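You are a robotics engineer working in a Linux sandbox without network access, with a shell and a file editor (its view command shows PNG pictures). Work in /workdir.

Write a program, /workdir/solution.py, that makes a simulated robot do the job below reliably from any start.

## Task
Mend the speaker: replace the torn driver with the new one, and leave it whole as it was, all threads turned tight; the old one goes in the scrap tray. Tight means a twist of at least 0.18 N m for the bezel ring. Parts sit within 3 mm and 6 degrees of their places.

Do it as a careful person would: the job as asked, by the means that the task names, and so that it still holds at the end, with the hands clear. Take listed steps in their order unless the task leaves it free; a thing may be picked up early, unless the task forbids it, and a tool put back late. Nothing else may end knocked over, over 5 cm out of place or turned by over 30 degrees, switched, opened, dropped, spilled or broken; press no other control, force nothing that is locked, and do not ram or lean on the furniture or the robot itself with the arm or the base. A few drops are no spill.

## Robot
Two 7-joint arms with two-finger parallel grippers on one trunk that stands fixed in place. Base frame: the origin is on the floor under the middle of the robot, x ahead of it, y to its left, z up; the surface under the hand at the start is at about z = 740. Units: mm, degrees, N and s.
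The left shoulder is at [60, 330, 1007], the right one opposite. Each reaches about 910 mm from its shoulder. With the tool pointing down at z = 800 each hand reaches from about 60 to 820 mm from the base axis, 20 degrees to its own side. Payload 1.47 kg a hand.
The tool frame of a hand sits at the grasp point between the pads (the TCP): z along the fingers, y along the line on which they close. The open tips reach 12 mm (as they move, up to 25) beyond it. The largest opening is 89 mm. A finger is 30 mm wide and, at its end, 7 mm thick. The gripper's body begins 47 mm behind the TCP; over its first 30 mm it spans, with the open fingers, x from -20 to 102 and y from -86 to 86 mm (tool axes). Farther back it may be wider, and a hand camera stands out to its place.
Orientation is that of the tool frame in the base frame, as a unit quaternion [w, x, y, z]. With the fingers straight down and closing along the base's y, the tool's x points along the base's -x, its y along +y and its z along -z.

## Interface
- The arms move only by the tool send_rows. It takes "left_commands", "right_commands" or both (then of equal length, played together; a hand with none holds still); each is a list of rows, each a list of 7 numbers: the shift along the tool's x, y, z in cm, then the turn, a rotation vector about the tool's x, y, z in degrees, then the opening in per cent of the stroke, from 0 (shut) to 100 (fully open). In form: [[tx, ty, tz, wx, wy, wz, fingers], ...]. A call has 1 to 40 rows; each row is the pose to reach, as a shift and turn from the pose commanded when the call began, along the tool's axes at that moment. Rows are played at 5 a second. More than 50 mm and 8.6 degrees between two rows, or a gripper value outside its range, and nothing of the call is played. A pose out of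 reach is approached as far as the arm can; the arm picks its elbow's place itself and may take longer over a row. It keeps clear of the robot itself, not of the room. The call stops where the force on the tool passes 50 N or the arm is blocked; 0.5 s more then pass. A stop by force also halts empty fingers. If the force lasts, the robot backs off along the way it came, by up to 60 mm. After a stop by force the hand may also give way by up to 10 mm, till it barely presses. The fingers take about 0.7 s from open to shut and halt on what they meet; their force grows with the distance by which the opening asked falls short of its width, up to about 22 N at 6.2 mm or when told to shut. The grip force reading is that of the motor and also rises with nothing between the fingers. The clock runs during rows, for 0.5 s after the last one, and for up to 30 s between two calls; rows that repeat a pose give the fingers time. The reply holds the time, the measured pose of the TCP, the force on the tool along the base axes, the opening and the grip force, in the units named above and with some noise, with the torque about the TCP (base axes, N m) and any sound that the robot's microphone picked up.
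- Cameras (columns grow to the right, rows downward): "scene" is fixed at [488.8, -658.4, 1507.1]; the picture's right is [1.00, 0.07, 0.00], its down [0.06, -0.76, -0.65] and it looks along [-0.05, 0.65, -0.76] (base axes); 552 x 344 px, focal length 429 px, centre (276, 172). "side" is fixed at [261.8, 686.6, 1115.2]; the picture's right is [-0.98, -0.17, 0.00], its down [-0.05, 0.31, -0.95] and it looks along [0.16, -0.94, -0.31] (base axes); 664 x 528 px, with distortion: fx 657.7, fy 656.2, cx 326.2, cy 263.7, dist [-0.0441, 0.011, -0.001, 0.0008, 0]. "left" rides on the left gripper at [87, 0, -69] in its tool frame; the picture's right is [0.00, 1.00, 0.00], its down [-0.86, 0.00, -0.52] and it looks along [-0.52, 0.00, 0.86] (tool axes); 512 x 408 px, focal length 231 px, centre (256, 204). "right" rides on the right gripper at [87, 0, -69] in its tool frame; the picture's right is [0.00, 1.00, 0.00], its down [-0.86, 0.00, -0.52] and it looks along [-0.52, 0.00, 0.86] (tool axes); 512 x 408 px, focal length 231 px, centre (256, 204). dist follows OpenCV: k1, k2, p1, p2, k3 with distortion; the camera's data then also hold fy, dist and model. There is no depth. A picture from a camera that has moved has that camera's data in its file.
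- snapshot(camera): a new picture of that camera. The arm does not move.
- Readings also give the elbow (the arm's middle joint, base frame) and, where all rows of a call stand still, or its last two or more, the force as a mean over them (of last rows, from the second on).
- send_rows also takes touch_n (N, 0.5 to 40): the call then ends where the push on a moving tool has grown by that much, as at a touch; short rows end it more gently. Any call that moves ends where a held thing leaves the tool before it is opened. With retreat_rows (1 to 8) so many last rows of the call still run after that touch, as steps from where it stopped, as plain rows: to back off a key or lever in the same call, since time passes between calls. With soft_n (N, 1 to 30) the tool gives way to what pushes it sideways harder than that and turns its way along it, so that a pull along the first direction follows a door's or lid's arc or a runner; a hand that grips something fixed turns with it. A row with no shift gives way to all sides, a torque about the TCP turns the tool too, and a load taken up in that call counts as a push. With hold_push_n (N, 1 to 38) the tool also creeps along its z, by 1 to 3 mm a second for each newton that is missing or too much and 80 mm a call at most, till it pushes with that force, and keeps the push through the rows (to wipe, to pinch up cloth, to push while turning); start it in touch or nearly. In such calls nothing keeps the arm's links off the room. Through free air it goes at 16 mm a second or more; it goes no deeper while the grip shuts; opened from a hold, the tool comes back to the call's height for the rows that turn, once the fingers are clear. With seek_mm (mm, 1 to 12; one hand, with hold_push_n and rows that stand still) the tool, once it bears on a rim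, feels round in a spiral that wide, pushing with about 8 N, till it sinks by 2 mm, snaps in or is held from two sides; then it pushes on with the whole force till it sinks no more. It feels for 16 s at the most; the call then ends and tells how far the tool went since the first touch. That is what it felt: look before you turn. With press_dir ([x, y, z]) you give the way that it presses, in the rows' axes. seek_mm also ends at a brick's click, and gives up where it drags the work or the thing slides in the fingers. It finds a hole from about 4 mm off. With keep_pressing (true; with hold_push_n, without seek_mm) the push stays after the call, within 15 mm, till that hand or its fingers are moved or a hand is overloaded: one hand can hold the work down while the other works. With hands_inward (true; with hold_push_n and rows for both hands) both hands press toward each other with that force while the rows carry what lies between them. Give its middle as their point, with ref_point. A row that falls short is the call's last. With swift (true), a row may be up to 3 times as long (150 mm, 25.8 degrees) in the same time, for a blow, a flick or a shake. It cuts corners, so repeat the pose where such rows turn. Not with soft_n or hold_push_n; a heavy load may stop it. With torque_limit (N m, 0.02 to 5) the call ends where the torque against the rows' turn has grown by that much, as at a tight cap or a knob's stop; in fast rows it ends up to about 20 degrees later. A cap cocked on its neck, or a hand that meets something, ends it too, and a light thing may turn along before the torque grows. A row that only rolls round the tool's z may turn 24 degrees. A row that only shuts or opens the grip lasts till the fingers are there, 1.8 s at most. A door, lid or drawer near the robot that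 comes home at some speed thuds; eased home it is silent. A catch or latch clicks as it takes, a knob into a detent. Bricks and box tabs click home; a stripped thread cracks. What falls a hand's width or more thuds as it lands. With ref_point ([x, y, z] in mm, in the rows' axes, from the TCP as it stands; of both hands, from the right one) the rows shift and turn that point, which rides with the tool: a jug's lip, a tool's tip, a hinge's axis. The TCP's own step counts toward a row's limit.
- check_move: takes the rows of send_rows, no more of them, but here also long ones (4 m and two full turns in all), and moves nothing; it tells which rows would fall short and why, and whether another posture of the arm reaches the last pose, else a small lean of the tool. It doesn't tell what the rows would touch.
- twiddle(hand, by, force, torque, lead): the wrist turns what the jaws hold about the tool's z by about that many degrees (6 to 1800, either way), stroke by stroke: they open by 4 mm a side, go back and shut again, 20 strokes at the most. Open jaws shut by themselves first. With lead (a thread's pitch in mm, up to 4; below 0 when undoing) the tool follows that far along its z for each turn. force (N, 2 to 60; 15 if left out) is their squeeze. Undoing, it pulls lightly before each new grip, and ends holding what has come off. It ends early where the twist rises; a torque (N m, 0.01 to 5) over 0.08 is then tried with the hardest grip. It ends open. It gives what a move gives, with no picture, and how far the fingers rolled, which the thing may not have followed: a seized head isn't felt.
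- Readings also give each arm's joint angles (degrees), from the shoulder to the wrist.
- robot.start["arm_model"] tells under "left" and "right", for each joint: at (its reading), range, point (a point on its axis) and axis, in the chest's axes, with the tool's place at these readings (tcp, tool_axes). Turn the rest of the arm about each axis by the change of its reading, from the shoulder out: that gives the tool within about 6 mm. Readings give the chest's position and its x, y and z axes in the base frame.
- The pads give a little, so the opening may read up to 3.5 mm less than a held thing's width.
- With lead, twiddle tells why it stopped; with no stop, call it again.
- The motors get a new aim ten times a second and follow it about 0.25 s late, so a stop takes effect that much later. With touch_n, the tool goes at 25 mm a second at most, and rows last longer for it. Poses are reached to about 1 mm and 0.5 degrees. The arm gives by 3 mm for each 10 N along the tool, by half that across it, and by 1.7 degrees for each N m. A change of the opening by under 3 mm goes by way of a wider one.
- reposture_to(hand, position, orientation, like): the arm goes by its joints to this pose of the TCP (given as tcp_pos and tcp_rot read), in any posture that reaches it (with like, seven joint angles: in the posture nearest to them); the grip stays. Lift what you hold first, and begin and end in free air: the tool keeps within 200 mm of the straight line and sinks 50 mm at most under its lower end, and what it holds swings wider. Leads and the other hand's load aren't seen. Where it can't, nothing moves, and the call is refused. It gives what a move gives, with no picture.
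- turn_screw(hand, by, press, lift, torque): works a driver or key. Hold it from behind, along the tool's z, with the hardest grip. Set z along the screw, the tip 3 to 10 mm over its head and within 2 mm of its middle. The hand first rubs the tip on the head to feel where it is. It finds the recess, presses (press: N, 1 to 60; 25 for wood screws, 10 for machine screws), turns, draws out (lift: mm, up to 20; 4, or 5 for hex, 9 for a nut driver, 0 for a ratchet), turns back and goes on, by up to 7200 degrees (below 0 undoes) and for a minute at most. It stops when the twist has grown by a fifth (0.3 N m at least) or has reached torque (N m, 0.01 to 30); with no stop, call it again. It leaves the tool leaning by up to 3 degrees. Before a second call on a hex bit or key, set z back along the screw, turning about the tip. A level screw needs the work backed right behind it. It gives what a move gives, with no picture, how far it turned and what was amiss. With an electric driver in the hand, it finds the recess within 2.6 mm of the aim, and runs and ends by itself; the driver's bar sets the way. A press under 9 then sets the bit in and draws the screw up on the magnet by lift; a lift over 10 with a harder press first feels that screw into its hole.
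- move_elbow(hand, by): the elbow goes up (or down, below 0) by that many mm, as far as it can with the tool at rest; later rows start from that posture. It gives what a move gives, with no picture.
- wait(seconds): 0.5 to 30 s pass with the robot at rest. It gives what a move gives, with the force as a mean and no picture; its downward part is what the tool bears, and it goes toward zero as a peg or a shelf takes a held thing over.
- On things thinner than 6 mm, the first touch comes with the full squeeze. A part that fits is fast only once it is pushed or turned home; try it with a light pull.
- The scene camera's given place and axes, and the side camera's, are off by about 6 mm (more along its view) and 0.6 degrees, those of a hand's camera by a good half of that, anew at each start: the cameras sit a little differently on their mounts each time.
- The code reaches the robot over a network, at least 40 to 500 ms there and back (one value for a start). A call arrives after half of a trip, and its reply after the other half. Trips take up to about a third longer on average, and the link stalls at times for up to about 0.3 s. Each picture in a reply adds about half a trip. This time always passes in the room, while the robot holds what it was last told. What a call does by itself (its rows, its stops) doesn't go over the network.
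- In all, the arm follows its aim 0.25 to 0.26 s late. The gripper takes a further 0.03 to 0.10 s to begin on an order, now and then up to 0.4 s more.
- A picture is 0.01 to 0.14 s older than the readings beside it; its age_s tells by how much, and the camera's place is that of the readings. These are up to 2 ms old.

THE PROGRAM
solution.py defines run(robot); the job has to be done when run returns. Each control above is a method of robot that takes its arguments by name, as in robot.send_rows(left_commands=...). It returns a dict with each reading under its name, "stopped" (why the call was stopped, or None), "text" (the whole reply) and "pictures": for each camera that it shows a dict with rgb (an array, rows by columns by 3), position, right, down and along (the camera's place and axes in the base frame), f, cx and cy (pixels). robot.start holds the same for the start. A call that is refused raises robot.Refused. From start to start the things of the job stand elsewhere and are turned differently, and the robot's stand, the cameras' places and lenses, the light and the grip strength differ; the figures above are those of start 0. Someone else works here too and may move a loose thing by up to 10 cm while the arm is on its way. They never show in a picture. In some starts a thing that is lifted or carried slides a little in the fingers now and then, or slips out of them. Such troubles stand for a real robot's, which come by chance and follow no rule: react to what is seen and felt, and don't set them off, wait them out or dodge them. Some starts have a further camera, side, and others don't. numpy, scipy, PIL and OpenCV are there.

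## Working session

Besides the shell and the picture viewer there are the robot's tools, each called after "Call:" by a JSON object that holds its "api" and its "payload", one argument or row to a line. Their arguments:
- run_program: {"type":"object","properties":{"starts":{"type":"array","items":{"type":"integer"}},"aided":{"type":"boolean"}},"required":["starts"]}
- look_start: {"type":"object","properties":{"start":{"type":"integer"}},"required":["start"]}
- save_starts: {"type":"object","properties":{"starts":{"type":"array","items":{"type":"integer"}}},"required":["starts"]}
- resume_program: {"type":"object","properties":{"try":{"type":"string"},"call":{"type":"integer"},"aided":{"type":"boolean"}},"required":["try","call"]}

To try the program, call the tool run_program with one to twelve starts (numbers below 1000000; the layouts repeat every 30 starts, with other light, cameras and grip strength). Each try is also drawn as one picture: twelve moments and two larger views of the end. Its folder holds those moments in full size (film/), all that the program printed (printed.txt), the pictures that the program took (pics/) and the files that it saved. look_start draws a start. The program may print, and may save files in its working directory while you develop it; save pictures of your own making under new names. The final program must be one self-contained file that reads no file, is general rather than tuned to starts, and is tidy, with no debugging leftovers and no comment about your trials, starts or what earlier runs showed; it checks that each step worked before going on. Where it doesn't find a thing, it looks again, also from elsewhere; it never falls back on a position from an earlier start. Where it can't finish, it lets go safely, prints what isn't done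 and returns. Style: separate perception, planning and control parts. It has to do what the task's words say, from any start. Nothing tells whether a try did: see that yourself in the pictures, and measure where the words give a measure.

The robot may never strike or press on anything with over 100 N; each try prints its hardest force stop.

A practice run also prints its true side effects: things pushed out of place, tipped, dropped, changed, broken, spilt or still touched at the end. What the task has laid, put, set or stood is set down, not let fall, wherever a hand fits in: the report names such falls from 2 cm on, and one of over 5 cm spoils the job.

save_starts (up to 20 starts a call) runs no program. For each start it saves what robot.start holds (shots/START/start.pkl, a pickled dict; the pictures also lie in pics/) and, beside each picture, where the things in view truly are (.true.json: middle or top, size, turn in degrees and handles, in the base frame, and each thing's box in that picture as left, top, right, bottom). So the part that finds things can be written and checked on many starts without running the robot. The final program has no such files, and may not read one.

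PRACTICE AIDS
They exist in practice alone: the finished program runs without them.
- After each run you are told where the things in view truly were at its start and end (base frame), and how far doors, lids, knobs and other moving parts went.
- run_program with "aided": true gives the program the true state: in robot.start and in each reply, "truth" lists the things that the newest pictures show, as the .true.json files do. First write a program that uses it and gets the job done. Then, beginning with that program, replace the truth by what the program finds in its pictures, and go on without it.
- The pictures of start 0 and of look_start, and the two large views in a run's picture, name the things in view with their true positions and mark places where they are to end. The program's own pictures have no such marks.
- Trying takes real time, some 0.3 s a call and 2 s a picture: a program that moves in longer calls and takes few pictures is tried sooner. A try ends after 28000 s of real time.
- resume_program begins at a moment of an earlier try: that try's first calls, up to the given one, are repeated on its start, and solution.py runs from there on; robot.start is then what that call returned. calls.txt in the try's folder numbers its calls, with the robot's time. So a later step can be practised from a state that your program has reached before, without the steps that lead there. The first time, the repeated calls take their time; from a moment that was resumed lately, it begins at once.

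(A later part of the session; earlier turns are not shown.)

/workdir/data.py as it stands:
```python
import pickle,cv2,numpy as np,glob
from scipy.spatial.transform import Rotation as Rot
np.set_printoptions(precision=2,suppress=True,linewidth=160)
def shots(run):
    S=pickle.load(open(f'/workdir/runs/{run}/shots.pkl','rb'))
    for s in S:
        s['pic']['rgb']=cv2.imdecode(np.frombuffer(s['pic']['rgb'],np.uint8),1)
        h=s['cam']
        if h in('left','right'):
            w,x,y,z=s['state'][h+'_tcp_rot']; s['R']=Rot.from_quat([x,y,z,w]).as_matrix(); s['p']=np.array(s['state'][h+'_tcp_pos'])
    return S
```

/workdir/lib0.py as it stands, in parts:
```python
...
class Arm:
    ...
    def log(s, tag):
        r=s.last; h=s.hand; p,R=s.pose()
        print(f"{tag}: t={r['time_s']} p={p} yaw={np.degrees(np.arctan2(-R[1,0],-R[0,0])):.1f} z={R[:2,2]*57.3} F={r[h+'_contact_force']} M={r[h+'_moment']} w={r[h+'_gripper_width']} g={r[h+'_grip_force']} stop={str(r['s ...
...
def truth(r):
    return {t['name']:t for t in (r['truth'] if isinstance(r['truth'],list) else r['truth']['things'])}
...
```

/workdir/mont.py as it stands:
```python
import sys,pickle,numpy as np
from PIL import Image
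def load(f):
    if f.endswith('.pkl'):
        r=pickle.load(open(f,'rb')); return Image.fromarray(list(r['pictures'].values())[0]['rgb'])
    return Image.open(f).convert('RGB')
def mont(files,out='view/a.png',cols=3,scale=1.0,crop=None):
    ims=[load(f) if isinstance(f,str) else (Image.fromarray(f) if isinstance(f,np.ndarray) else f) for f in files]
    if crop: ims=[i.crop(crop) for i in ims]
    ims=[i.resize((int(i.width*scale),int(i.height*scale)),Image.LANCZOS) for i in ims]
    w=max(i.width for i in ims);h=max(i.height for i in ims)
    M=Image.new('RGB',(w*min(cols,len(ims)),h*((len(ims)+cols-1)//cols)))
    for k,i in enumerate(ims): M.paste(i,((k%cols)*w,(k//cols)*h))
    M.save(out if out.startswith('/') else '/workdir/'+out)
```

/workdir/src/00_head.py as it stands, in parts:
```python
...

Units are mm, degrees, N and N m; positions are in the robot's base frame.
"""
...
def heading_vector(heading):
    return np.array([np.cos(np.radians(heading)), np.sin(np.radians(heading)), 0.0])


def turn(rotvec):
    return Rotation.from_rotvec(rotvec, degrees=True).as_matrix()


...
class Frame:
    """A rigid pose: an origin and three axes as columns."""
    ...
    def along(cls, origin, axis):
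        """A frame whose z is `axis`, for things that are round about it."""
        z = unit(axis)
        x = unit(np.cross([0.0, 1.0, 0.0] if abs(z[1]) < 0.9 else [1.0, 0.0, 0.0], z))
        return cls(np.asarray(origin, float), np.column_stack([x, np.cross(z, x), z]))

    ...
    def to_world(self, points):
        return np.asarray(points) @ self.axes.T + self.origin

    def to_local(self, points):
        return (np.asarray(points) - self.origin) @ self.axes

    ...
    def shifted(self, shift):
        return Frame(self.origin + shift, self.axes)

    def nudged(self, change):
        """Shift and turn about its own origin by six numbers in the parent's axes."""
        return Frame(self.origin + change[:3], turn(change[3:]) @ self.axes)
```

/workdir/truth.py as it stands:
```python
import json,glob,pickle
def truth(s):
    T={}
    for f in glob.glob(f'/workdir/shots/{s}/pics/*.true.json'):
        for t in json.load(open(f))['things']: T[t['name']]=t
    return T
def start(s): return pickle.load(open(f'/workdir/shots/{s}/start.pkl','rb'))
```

View /workdir/view/a.png

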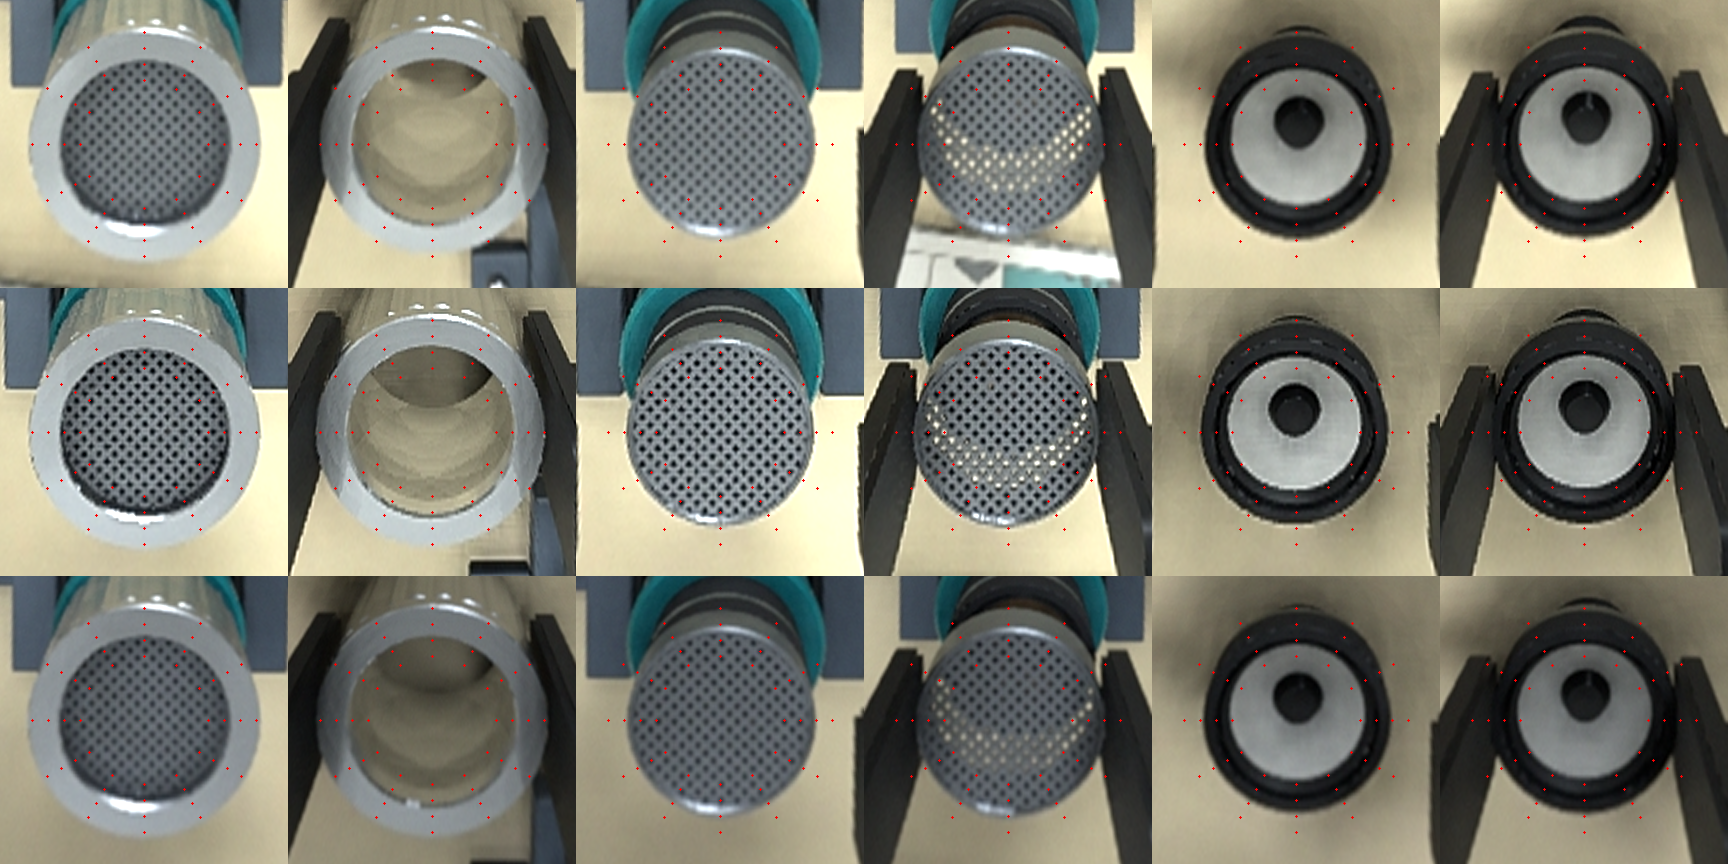

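```bash
cd /workdir; cat > src/10_models.py <<'E'


# =============================================================================
# Models
# =============================================================================

@dataclass(eq=False)
class Part:
    """A thing that is round about its z axis. Its frame sits in the middle of its
    top face; all figures are (radius, height) pairs in that frame."""
    name: str
    section: list               # outline of the solid
    edges: list                 # circles that show as edges
    patches: list               # circles of a known shade: (radius, height, shade)
    rests: tuple = (0.0,)       # tilts at which it can lie on a table
    grip_depth: float = 0.0     # how far the finger tips reach below its top
    solid: np.ndarray = field(init=False)

    CELL = 0.25

    def __post_init__(self):
        outline = np.array(self.section, float)
        self.radius, self.height = outline[:, 0].max(), -outline[:, 1].min()
        cells = np.zeros((int(self.height / self.CELL) + 3, int(self.radius / self.CELL) + 3), np.uint8)
        cv2.fillPoly(cells, [np.int32(outline * [1, -1] / self.CELL + [0, 1])], 1)
        self.solid = cv2.erode(cells, np.ones((5, 5), np.uint8)).astype(bool)

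    def contains(self, points):
        column = (np.hypot(points[..., 0], points[..., 1]) / self.CELL).astype(int)
        row = (1 - points[..., 2] / self.CELL).astype(int)
        return self.solid[row.clip(0, self.solid.shape[0] - 1), column.clip(0, self.solid.shape[1] - 1)]

    def crossed(self, points, eye, start=1.5):
        """Whether the line from each point toward the eye runs through the solid."""
        way = eye - points
        way /= np.linalg.norm(way, axis=-1, keepdims=True)
        steps = np.arange(start, 2.2 * self.radius, 1.5)[:, None]
        return self.contains(points[..., None, :] + steps * way[..., None, :]).any(-1)

    def underside(self, tilt):
        """How far its lowest point lies below the middle of its top face."""
        sine, cosine = np.sin(np.radians(tilt)), np.cos(np.radians(tilt))
        return max(r * sine - h * cosine for r, h in self.section)

    def middle(self, pose):
        return pose.origin - pose.axis * self.height / 2

    def resting(self, xy, floor, tilt=0.0, heading=0.0):
        """Its pose with its middle over xy, lying on a level surface."""
        axis = np.cos(np.radians(tilt)) * UP + np.sin(np.radians(tilt)) * heading_vector(heading)
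        return Frame.along(at(xy + axis[:2] * self.height / 2, floor + self.underside(tilt)), axis)


def circle(radius, height, count):
    angles = 2 * np.pi * (np.arange(count) + 0.5) / count
    return np.column_stack([radius * np.cos(angles), radius * np.sin(angles), np.full(count, height)])


def driver_model(name, cone):
    return Part(
        name,
        section=[(0, -8), (6, -9), (17, -1.5), (21, -0.5), (24, 0), (24, -7), (21, -8), (13, -18),
                 (15, -19), (15, -28), (0, -28)],
        edges=[(16.8, -1.5), (23.6, -0.3), (23.8, -7.0), (15.0, -27.5)],
        patches=[(20.5, 0.5, "black"), (24.3, -3.5, "black"), (15.3, -24, "black"), (8, -28.3, "black"),
                 (2.5, -5, "black"), (13.5, -3, cone), (10, -5.5, cone)],
        rests=(0.0, 67.0, 180.0), grip_depth=6.5)


NEW_DRIVER = driver_model("new driver", "pale")
TORN_DRIVER = driver_model("torn driver", "dull")
GRILLE = Part(
    "grille",
    section=[(0, 0), (24, 0), (24, -8), (22, -8), (22, -2), (0, -2)],
    edges=[(23.5, -0.3), (23.9, -7.8)],
    patches=[(21, 0.3, "grey"), (14, 0.3, "grey"), (6, 0.3, "grey"), (24.3, -4, "grey"),
             (18, -2.3, "grey"), (8, -2.3, "grey")],
    rests=(0.0, 180.0), grip_depth=6.8)
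RING = Part(
    "bezel ring",
    section=[(21, 0), (29.5, 0), (29.5, -30), (25.5, -30), (25.5, -3), (21, -3)],
    edges=[(29.0, -0.4), (21.2, -0.2), (29.3, -29.7), (25.6, -30.0)],
    patches=[(23.5, 0.3, "grey"), (27, 0.3, "grey"), (27.5, -30.3, "grey"), (29.8, -22, "plain")],
    rests=(0.0, 90.0, 180.0), grip_depth=23.0)
SPEAKER = Part(
    "speaker",
    section=[(0, -3), (21, -3), (21, 0), (29.5, 0), (29.5, -30), (32, -32), (32, -85), (0, -85)],
    edges=RING.edges[:2],
    patches=[(23.5, 0.3, "grey"), (27, 0.3, "grey"), (12, -2.7, "grey"), (32.3, -36, "teal"),
             (32.3, -48, "teal")])

# The gripper, in its tool frame.
STROKE = 88.9
FINGER_HALF_WIDTH = 15.0


def tip_reach(width):
    """How far the finger tips reach beyond the TCP at an opening."""
    return float(np.interp(width, [0, 35, 48, 53, 62, 76, 89], [24.5, 24.6, 23.3, 22.5, 20.7, 17.0, 12.5]))


def finger_boxes(width):
    """Boxes (low corner, high corner) round the pads and the links behind them."""
    tip, inner = tip_reach(width), width / 2
    one_side = [((-FINGER_HALF_WIDTH, inner, tip - 12), (FINGER_HALF_WIDTH, inner + 8, tip)),
                ((-FINGER_HALF_WIDTH, inner, tip - 38), (FINGER_HALF_WIDTH, inner + 14, tip - 12)),
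                ((-18, inner - 2, -47), (18, inner + 34, tip - 38))]
    other_side = [((a[0], -b[1], a[2]), (b[0], -a[1], b[2])) for a, b in one_side]
    return np.array(one_side + other_side, float)
E
cat > src/20_perception.py <<'E'


# =============================================================================
# Perception
# =============================================================================

def ramp(values, low, high):
    return np.clip((values - low) / (high - low), 0.0, 1.0)


def log_colours(rgb):
    """Log brightness and warmth (red against blue) of each pixel."""
    logs = np.log(cv2.GaussianBlur(rgb.astype(np.float32), (0, 0), 0.9) + 4.0)
    return logs.mean(2), logs[..., 0] - logs[..., 2]


def table_warmth(rgb):
    """The warmth of the beige table, which fills much of a hand camera's picture."""
    light, warmth = log_colours(rgb)
    upper = slice(0, int(0.6 * rgb.shape[0]))
    bright = warmth[upper][light[upper] > np.median(light[upper]) - 0.3]
    counts, bins = np.histogram(bright, np.arange(-0.2, 0.8, 0.01))
    return float(bins[ndimage.gaussian_filter1d(counts.astype(float), 2.0).argmax()] + 0.005)


class View:
    """A picture of a hand camera, with its shades told apart against the table's."""

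    def __init__(self, picture, tool, width, mount, warmth_of_table):
        self.tool, self.width = tool, width
        axes = np.column_stack([picture["right"], picture["down"], picture["along"]])
        self.given = Frame(np.array(picture["position"], float), Rotation.from_matrix(axes).as_matrix())
        self.remount(mount)
        self.focal = np.array([picture["f"], picture.get("fy", picture["f"])])
        self.centre = np.array([picture["cx"], picture["cy"]]) - 0.5
        rgb = np.asarray(picture["rgb"]).astype(np.float32)
        if np.any(picture.get("dist", 0.0)):
            lens = np.array([[self.focal[0], 0, self.centre[0]], [0, self.focal[1], self.centre[1]], [0, 0, 1]])
            rgb = cv2.undistort(rgb, lens, np.array(picture["dist"], float))
        self.size = np.array(rgb.shape[1::-1])
        self._sort_shades(rgb, warmth_of_table)

    def _sort_shades(self, rgb, warmth_of_table):
        light, warmth = log_colours(rgb)
        warmth = warmth - warmth_of_table
        beige = (np.abs(warmth) < 0.09) & (light > np.percentile(light, 90) - 1.0)
        usual = np.median(light[beige]) if beige.sum() > 500 else np.percentile(light, 75)
        share = cv2.blur(beige.astype(np.float32), (81, 81))
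        nearby = (cv2.blur(np.float32(light * beige), (81, 81)) + 0.03 * usual) / (share + 0.03)
        light = light - nearby
        teal, yellow = ramp(-warmth, 0.65, 1.0), ramp(warmth, 0.35, 0.6)
        dark = ramp(-light, 0.85, 1.3)
        neutral = ramp(-warmth, 0.07, 0.19) * (1 - teal)
        self.shades = {
            "teal": teal,
            "yellow": yellow * (1 - ramp(-light, 1.3, 1.8)),
            "black": ramp(-light, 0.65, 1.15) * (1 - teal),
            "grey": neutral * (1 - dark),
            "pale": neutral * ramp(light, -0.75, -0.35),
            "dull": ramp(-light, 0.3, 0.7) * ramp(warmth, -0.12, 0.05),
            "plain": (1 - neutral) * (1 - dark) * (1 - teal) * (1 - ramp(warmth, 0.2, 0.4)),
        }
        tint = rgb[..., 0] - np.exp(warmth_of_table) * rgb[..., 2]
        self.contrast = np.float32(np.dstack([rgb.mean(2), 2.0 * tint]) / np.exp(nearby)[..., None])

    def remount(self, mount):
        """Correct the camera's given place by a shift and a turn in its own axes."""
        self.camera = self.given @ Frame(np.array(mount[:3]), turn(mount[3:]))

    def project(self, points):
        local = self.camera.to_local(points)
        return self.focal * local[..., :2] / np.maximum(local[..., 2:], 1.0) + self.centre

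    def on_level(self, pixels, z):
        """Where the rays through these pixels meet a level plane."""
        flat = (np.asarray(pixels, float) - self.centre) / self.focal
        rays = np.concatenate([flat, np.ones_like(flat[..., :1])], -1) @ self.camera.axes.T
        return self.camera.origin + rays * (z - self.camera.origin[2]) / np.minimum(rays[..., 2:], -1e-3)

    def shows(self, points):
        """Whether points lie in the picture and not behind the hand's own gripper."""
        pixels = self.project(points)
        inside = ((pixels > 3) & (pixels < self.size - 4)).all(-1) & (pixels[..., 1] < 0.87 * self.size[1])
        eye = self.tool.to_local(self.camera.origin)
        way = self.tool.to_local(points) - eye
        way[np.abs(way) < 1e-6] = 1e-6
        for low, high in finger_boxes(self.width + 1.0):
            first, second = (low - eye) / way, (high - eye) / way
            enter, leave = np.minimum(first, second).max(-1), np.maximum(first, second).min(-1)
            inside &= ~((enter < leave) & (enter < 1.0) & (leave > 0.0))
        return inside

    def shade(self, name, points):
        pixels = np.rint(self.project(points)).astype(int).clip(0, self.size - 1)
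        return self.shades[name][pixels[..., 1], pixels[..., 0]]

    def contrast_at(self, pixels):
        flat = np.float32(pixels).reshape(-1, pixels.shape[-2], 2)
        values = cv2.remap(self.contrast, flat[..., 0], flat[..., 1], cv2.INTER_CUBIC,
                           borderMode=cv2.BORDER_REPLICATE)
        return values.reshape(*pixels.shape[:-1], 2)


def shade_scores(part, views, pose, shifts=np.zeros((1, 3)), on_table=True):
    """How well the part's shades (and the bare table round it) match the pictures,
    from 0 to 1, for the pose moved by each of the shifts."""
    scores, weight = np.zeros(len(shifts)), 0.0
    halo = np.vstack([circle(part.radius + 4, 1, 16), circle(part.radius + 4, -0.3 * part.height, 16)])
    for view in views:
        eye = pose.to_local(view.camera.origin)
        groups = {}
        for radius, height, shade in part.patches:
            points = circle(radius, height, 16)
            groups.setdefault(shade, []).append(points[~part.crossed(points, eye)])
        groups = [(shade, np.vstack(points), 1.0) for shade, points in groups.items()]
        if on_table:
            groups.append(("plain", halo[~part.crossed(halo, eye, start=-2.2 * part.radius)], 0.6))
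        for shade, points, importance in groups:
            points = pose.to_world(points)
            points = points[view.shows(points)]
            if len(points) >= 4:
                importance *= min(1.0, len(points) / 12)
                scores += importance * view.shade(shade, points + shifts[:, None]).mean(1)
                weight += importance
    return scores / max(weight, 1.2)


@dataclass
class Marks:
    """Edges seen along short arcs of a part's circles in one view."""
    view: View
    points: np.ndarray      # the arcs' middles in the part's frame
    normals: np.ndarray     # across the edge, in the picture
    pixels: np.ndarray      # where the edge was seen
    weights: np.ndarray
    expected: int           # arcs that should be in sight

    def misses(self, pose):
        return ((self.view.project(pose.to_world(self.points)) - self.pixels) * self.normals).sum(1)


def mark_edges(part, view, pose, reach):
    """Look for the part's edges within `reach` pixels of where the pose puts them."""
    arcs, per_arc, step = 24, 5, 0.5
    points = np.stack([circle(r, h, arcs * per_arc) for r, h in part.edges])
    pixels = view.project(pose.to_world(points))
    tangents = np.roll(pixels, -1, 1) - np.roll(pixels, 1, 1)
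    normals = tangents[..., ::-1] * [1, -1] / (np.linalg.norm(tangents, axis=-1, keepdims=True) + 1e-9)
    points, pixels, normals = (a.reshape(-1, per_arc, a.shape[-1]) for a in (points, pixels, normals))
    seen = ~part.crossed(points[:, ::2], pose.to_local(view.camera.origin)).any(1)
    seen &= view.shows(pose.to_world(points[:, ::2])).all(1)
    points, pixels, normals = points[seen], pixels[seen], normals[seen]
    if not seen.any():
        return Marks(view, np.zeros((0, 3)), np.zeros((0, 2)), np.zeros((0, 2)), np.zeros(0), 0)
    offsets = np.arange(-reach - 2.0, reach + 2.01, step)
    profiles = view.contrast_at(pixels[:, :, None] + offsets[:, None] * normals[:, :, None]).mean(1)
    slopes = np.linalg.norm(ndimage.gaussian_filter1d(profiles, 1.2, axis=1, order=1, mode="nearest"), axis=2) / step
    peaks = (slopes >= np.roll(slopes, 1, 1)) & (slopes >= np.roll(slopes, -1, 1)) & (np.abs(offsets) <= reach)
    best = (peaks * np.sqrt(slopes) * np.exp(-0.5 * (offsets / reach) ** 2)).argmax(1).clip(1, len(offsets) - 2)
    rows = np.arange(len(best))
    before, peak, after = slopes[rows, best - 1], slopes[rows, best], slopes[rows, best + 1]
    offset = offsets[best] + step * np.clip(0.5 * (after - before) / (2 * peak - before - after + 1e-9), -1, 1)
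    weights = ramp(peak, 0.02, 0.09) * peaks[rows, best]
    middle = per_arc // 2
    return Marks(view, points[:, middle], normals[:, middle],
                 pixels[:, middle] + offset[:, None] * normals[:, middle], weights, len(best))


PIXEL_NOISE = 0.3


def robust(misses):
    """Residuals whose squares grow only slowly for outliers."""
    return np.sign(misses) * np.sqrt(4.0 * np.log1p((misses / PIXEL_NOISE) ** 2 / 4.0))


def edge_support(marks, pose):
    """The share of the arcs in sight that have an edge right where they should."""
    hits = sum((m.weights * (np.abs(m.misses(pose)) < 0.9)).sum() for m in marks)
    return hits / max(sum(m.expected for m in marks), 16 * len(marks))


@dataclass
class Sighting:
    pose: Frame
    edges: float
    shades: float

    @property
    def score(self):
        return self.edges + self.shades


def fit_pose(part, views, guess, leeway, axes=np.eye(3), reaches=(4.0, 2.5, 1.5), on_table=True):
    """Fit the part's circles to the edges in the views. `leeway` says how far the
    guess may be off along and about `axes`: three shifts, then three turns."""
    def moved(change):
        scaled = change * leeway
        return guess.nudged(np.concatenate([axes @ scaled[:3], axes @ scaled[3:]]))

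    def residuals(change):
        pose = moved(change)
        return np.concatenate([change] + [m.weights * robust(m.misses(pose)) for m in marks])

    change = np.zeros(6)
    for reach in reaches:
        marks = [mark_edges(part, view, moved(change), reach) for view in views]
        change = least_squares(residuals, change, method="lm", xtol=1e-3, ftol=1e-3).x
    pose = moved(change)
    return Sighting(pose, edge_support(marks, pose), shade_scores(part, views, pose, on_table=on_table)[0])
E
cat > dev.py <<'E'
import glob
for _f in sorted(glob.glob('/workdir/src/[0-3]*.py')): exec(compile(open(_f).read(),_f,'exec'))
from data import shots
from mont import mont
from truth import truth,start
import pickle
PARTS={'bezel ring':RING,'round grille':GRILLE,'driver':NEW_DRIVER,'torn driver':TORN_DRIVER}
def mkview(s,mount,w): return View(s['pic'],Frame(s['p'],s['R']),s['state'][s['cam']+'_gripper_width'],mount,w)
def draw(view,rgb,items,scale=2,half=70,gain=1.3):
    c=view.project(items[0][1].origin); x0,y0=c-half
    M=np.float32([[scale,0,-x0*scale],[0,scale,-y0*scale]])
    im=cv2.warpAffine(np.clip(rgb*gain,0,255).astype(np.uint8),M,(int(2*half*scale),)*2,flags=cv2.INTER_CUBIC)
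    for part,pose in items:
        m=mark_edges(part,view,pose,1.5)
        for p,w in zip(view.project(pose.to_world(m.points)),m.weights*(np.abs(m.misses(pose))<.9)):
            cv2.circle(im,tuple(np.int32(np.round((p-[x0,y0])*scale))),1,(0,255,0) if w>.5 else (255,0,0),-1)
    return im
E
python3 -c "
exec(open('dev.py').read())
ims=[]
for s in [3,6,9,10,13,25]:
  d=start(s); P=d['pictures']['right']; w=table_warmth(P['rgb']); x=d['right_tcp_rot']
  v=View(P,Frame(np.array(d['right_tcp_pos']),Rotation.from_quat([*x[1:],x[0]]).as_matrix()),88.9,np.zeros(6),w)
  uv=np.dstack(np.meshgrid(np.arange(512),np.arange(408))); sh=v.shows(v.on_level(uv,740))
  S=v.shades; im=S['teal'][...,None]*[0,255,255]+S['yellow'][...,None]*[255,255,0]+S['grey'][...,None]*[255,255,255]+S['black'][...,None]*[0,0,200]+S['plain'][...,None]*[120,60,0]
  im[~sh]=im[~sh]*.4+[90,0,0]; ims.append(im.clip(0,255).astype(np.uint8))
mont(ims,cols=3)
print(np.round([table_warmth(start(s)['pictures'][h]['rgb']) for s in range(30) for h in('left','right')],2))
"
```

```text
[0.32 0.3  0.28 0.35 0.28 0.22 0.27 0.33 0.16 0.19 0.19 0.21 0.22 0.2  0.4  0.4  0.33 0.28 0.19 0.17 0.3  0.37 0.37 0.33 0.21 0.19 0.29 0.36 0.32 0.56 0.25
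 0.25 0.31 0.29 0.39 0.37 0.28 0.28 0.39 0.41 0.34 0.36 0.38 0.37 0.34 0.36 0.24 0.34 0.28 0.31 0.26 0.23 0.33 0.33 0.16 0.25 0.26 0.33 0.37 0.3 ]
```

View /workdir/view/a.png

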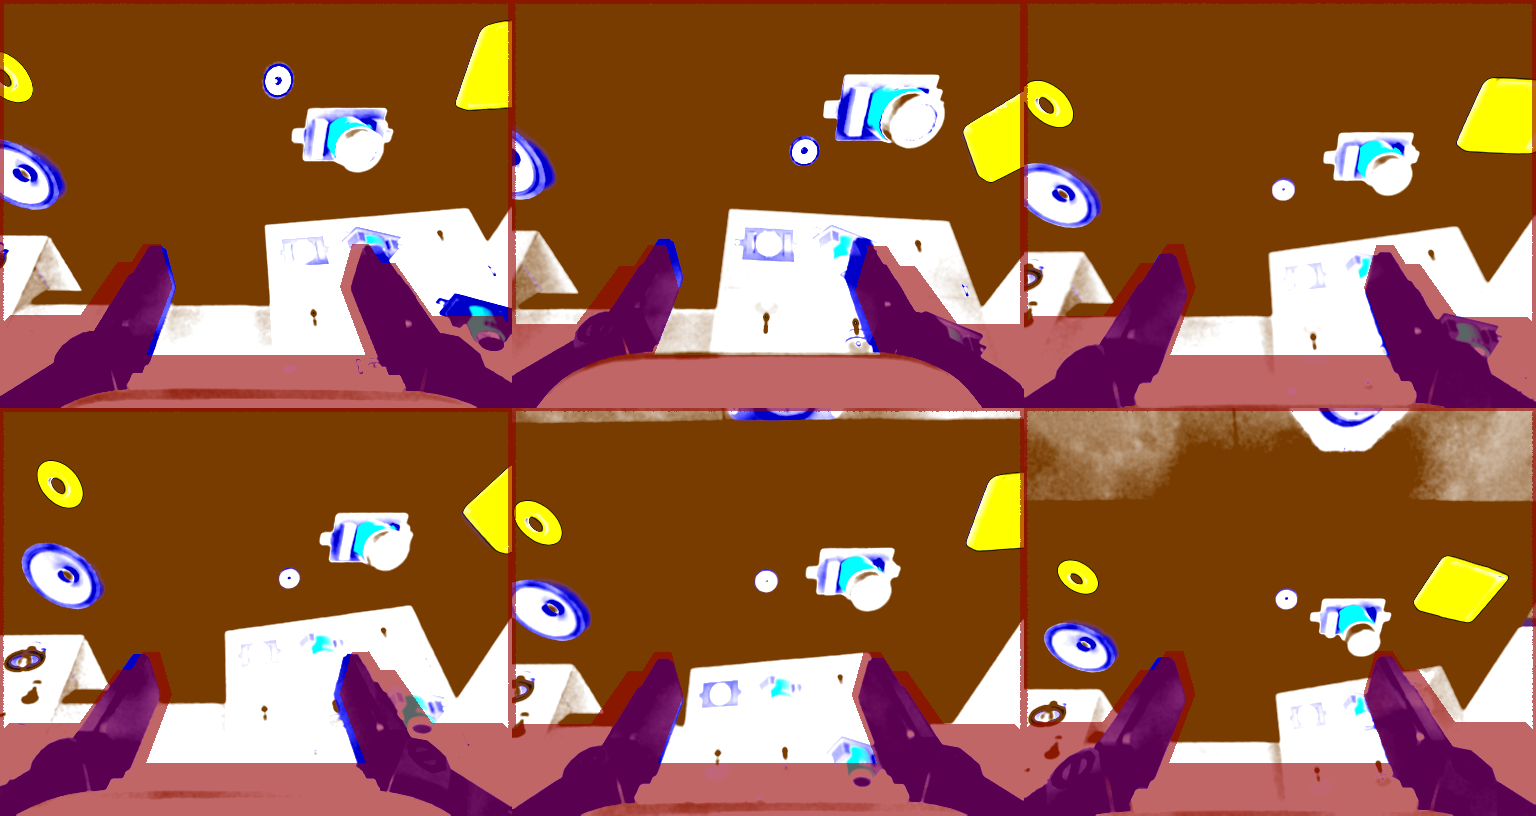

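```bash
cd /workdir; cat >> src/20_perception.py <<'E'


def grid(middle, span, step):
    """Level points within `span` of a middle."""
    line = np.arange(-span, span + 0.1, step)
    x, y = (a.ravel() for a in np.meshgrid(line, line))
    return np.column_stack([x, y, 0 * x])[np.hypot(x, y) <= span + 0.1] + middle


def best_shift(part, views, pose, span, step, on_table=True):
    """The pose, moved on the level to where the part's shades match best."""
    shifts = grid(np.zeros(3), span, step)
    return pose.shifted(shifts[shade_scores(part, views, pose, shifts, on_table).argmax()])


UPRIGHT = np.array([8.0, 8.0, 0.4, 0.3, 0.3, 0.01])
UPRIGHT_AT_ANY_HEIGHT = np.array([10.0, 10.0, 12.0, 0.3, 0.3, 0.01])


def find_speaker(views, table):
    """The top of the whole speaker: a steel ring over a teal can. The leaflet has
    teal pictures too, but they don't match the shape from every side."""
    sightings = []
    for view in views:
        count, _, sizes, middles = cv2.connectedComponentsWithStats(np.uint8(view.shades["teal"] > 0.5))
        for blob in sorted(range(1, count), key=lambda k: -sizes[k, cv2.CC_STAT_AREA])[:5]:
            guess = Frame.along(at(view.on_level(middles[blob], table + 50), table + SPEAKER_TOP), UP)
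            guess = best_shift(SPEAKER, views, guess, 60, 3, on_table=False)
            sightings.append(fit_pose(SPEAKER, views, guess, UPRIGHT_AT_ANY_HEIGHT, on_table=False))
    best = max(sightings, key=lambda s: s.edges + 3 * s.shades, default=None)
    return best if best and best.shades > 0.7 else None


MOUNT_LEEWAY = np.array([4.0, 4.0, 8.0, 0.3, 0.3, 0.3])


def calibrate(views, top):
    """From views of the speaker's ring all round, solve for the camera's seat on the
    hand and for the ring's top together. Returns (mount, top, edge support)."""
    def state(change):
        for view in views:
            view.remount(change[:6] * MOUNT_LEEWAY)
        return Frame.along(top + 10.0 * change[6:], UP)

    def residuals(change, shape):
        pose = state(change)
        return np.concatenate([change] + [m.weights * shape(m.misses(pose)) for m in marks])

    change, marks = np.zeros(9), []
    for view in views:
        guesses = [best_shift(SPEAKER, [view], state(change).shifted(dz * UP), 24, 1.5, False) for dz in (-8, 0, 8)]
        alone = max((fit_pose(SPEAKER, [view], g, UPRIGHT_AT_ANY_HEIGHT, on_table=False) for g in guesses),
                    key=lambda s: s.score)
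        marks.append(mark_edges(SPEAKER, view, alone.pose, 1.5))
    change = least_squares(residuals, change, args=(lambda misses: misses,), loss="soft_l1").x
    for reach in (2.5, 1.5):
        pose = state(change)
        marks = [mark_edges(SPEAKER, view, pose, reach) for view in views]
        change = least_squares(residuals, change, args=(robust,), method="lm").x
    pose = state(change)
    return change[:6] * MOUNT_LEEWAY, pose.origin, min(edge_support([m], pose) for m in marks)
E
cat >> src/10_models.py <<'E'
E
python3 - <<'E'
import re
p='/workdir/src/10_models.py'; s=open(p).read()
s=s.replace('''# The gripper, in its tool frame.''','''# Heights over the table.
NOMINAL_TABLE = 740.0
SPEAKER_TOP = 95.0
SEATS = {NEW_DRIVER: 84.0, TORN_DRIVER: 84.0, GRILLE: 92.0, RING: SPEAKER_TOP}   # of the parts' tops
NECK_TOP = 76.0
RING_RISE = 6.0             # the ring's top lies this much higher at the start of its thread
THREAD_PITCH = 2.0
TRAY_SIZE, TRAY_RIM, TRAY_FLOOR = (130.0, 110.0), 25.0, 4.0

# The gripper, in its tool frame.''')
open(p,'w').write(s)
E
cat > t1.py <<'E'
exec(open('dev.py').read())
import time
for s in range(30):
  d=start(s); V=[]
  for h in('left','right'):
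    P=d['pictures'][h]; x=d[h+'_tcp_rot']
    V.append(View(P,Frame(np.array(d[h+'_tcp_pos']),Rotation.from_quat([*x[1:],x[0]]).as_matrix()),88.9,np.zeros(6),table_warmth(P['rgb'])))
  r=find_speaker(V,740)
  print(s,None if r is None else (np.round(r.pose.origin-truth(s)['bezel ring']['centre']-[0,0,15]),round(r.edges,2),round(r.shades,2)),end='; ')
print()
C={}
for run in [f'007_start{k}' for k in (1,2,4,5,6,8)]:
  S=shots(run)
  for h in('left','right'):
    w=table_warmth([s for s in S if s['cam']==h][0]['pic']['rgb']); cal=[s for s in S if s['cam']==h and s['tag']=='cal']
    c=np.array(cal[0]['truth']['bezel ring']['centre'])+[0,0,15.]
    t=time.time(); m,top,q=calibrate([mkview(s,np.zeros(6),w) for s in cal],c+[5,-5,0]); print(run,h,m,top-c,round(q,2),round(time.time()-t,1))
E
python3 t1.py 2>&1 | sed 's/np.float64//g; s/array//g'
```

```text
0 (([-6.,  5.,  4.]), np.float32(0.79), (0.83)); 1 (([-2., -2.,  6.]), np.float32(0.95), (0.82)); 2 (([-3.,  2.,  3.]), np.float32(0.8), (0.83)); 3 (([-5.,  3.,  8.]), (0.98), (0.85)); 4 (([-1., -0.,  2.]), np.float32(0.84), (0.83)); 5 (([-5., -4., -1.]), np.float32(0.63), (0.78)); 6 (([-3., -1., -4.]), np.float32(0.67), (0.71)); 7 (([-4., -1., 10.]), (1.0), (0.74)); 8 (([-4., -0., -0.]), np.float32(0.4), (0.79)); 9 (([-1., -3.,  2.]), np.float32(0.68), (0.85)); 10 (([ 3., -0., -6.]), np.float32(0.65), (0.83)); 11 (([-1., -0.,  3.]), np.float32(0.68), (0.83)); 12 (([-1.,  0.,  4.]), np.float32(0.93), (0.82)); 13 (([-4.,  1.,  5.]), np.float32(0.68), (0.84)); 14 (([ 3.,  1., -4.]), np.float32(0.74), (0.82)); 15 (([-3., -2., -1.]), np.float32(0.66), (0.83)); 16 (([ 1., -4.,  4.]), np.float32(0.76), (0.8)); 17 (([-1.,  2.,  2.]), np.float32(0.68), (0.78)); 18 (([-6.,  3.,  1.]), np.float32(0.67), (0.81)); 19 (([-0.,  0., -2.]),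 np.float32(0.88), (0.86)); 20 (([-7., -2.,  1.]), np.float32(0.64), (0.76)); 21 (([-0., -2.,  2.]), np.float32(0.67), (0.77)); 22 (([ 1.,  2., -3.]), np.float32(0.94), (0.89)); 23 (([-3.,  1.,  1.]), np.float32(0.7), (0.83)); 24 (([-3., -2., -1.]), np.float32(0.73), (0.8)); 25 (([-5., -3.,  3.]), np.float32(0.91), (0.82)); 26 (([-1.,  2.,  2.]), np.float32(0.95), (0.88)); 27 (([-3.,  1.,  8.]), np.float32(0.99), (0.86)); 28 (([-0., -2.,  1.]), np.float32(0.97), (0.83)); 29 (([ 2.,  0., -1.]), np.float32(0.94), (0.84)); 
007_start1 left [ 2.45  1.21  3.27  0.6  -0.01 -0.02] [-0.2   0.23  2.22] 0.81 1.2
007_start1 right [ 2.58  0.8   5.24  0.18 -0.2  -0.16] [0.19 0.44 2.58] 0.83 1.3
007_start2 left [ 2.83  1.61  1.42  0.2  -0.1  -0.07] [-0.14 -0.07 -4.34] 0.83 1.2
007_start2 right [ 2.15  2.42  0.05  0.07 -0.22 -0.05] [-0.03  0.41  8.47] 0.94 1.1
007_start4 left [-3.02  1.45  3.94  0.54  0.1   0.12] [-0.36  0.32  1.49] 0.79 1.2
007_start4 right [ 0.05  2.11  2.04  0.14  0.02 -0.07] [0.21 0.38 0.79] 0.92 1.3
007_start5 left [-0.39  0.92 -5.17  0.04  0.01 -0.12] [ 0.34 -0.34  0.3 ] 0.75 1.3
007_start5 right [ 4.11  3.13  6.39 -0.01  0.42  0.22] [0.1  0.15 1.64] 0.83 1.2
007_start6 left [-0.61  2.53  7.97  0.16 -0.37 -0.16] [-0.48 -0.05 -1.66] 0.9 1.3
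007_start6 right [ 1.43 -2.89 -0.69 -0.01  0.24  0.12] [  0.11   0.62 -11.39] 0.88 1.3
007_start8 left [-1.9   0.05  2.56  0.38  0.36  0.2 ] [-0.06 -0.01  0.21] 0.9 1.2
007_start8 right [-2.34  2.4   8.26 -0.02 -0.31 -0.1 ] [ 0.41  0.23 -1.53] 0.81 1.2
```

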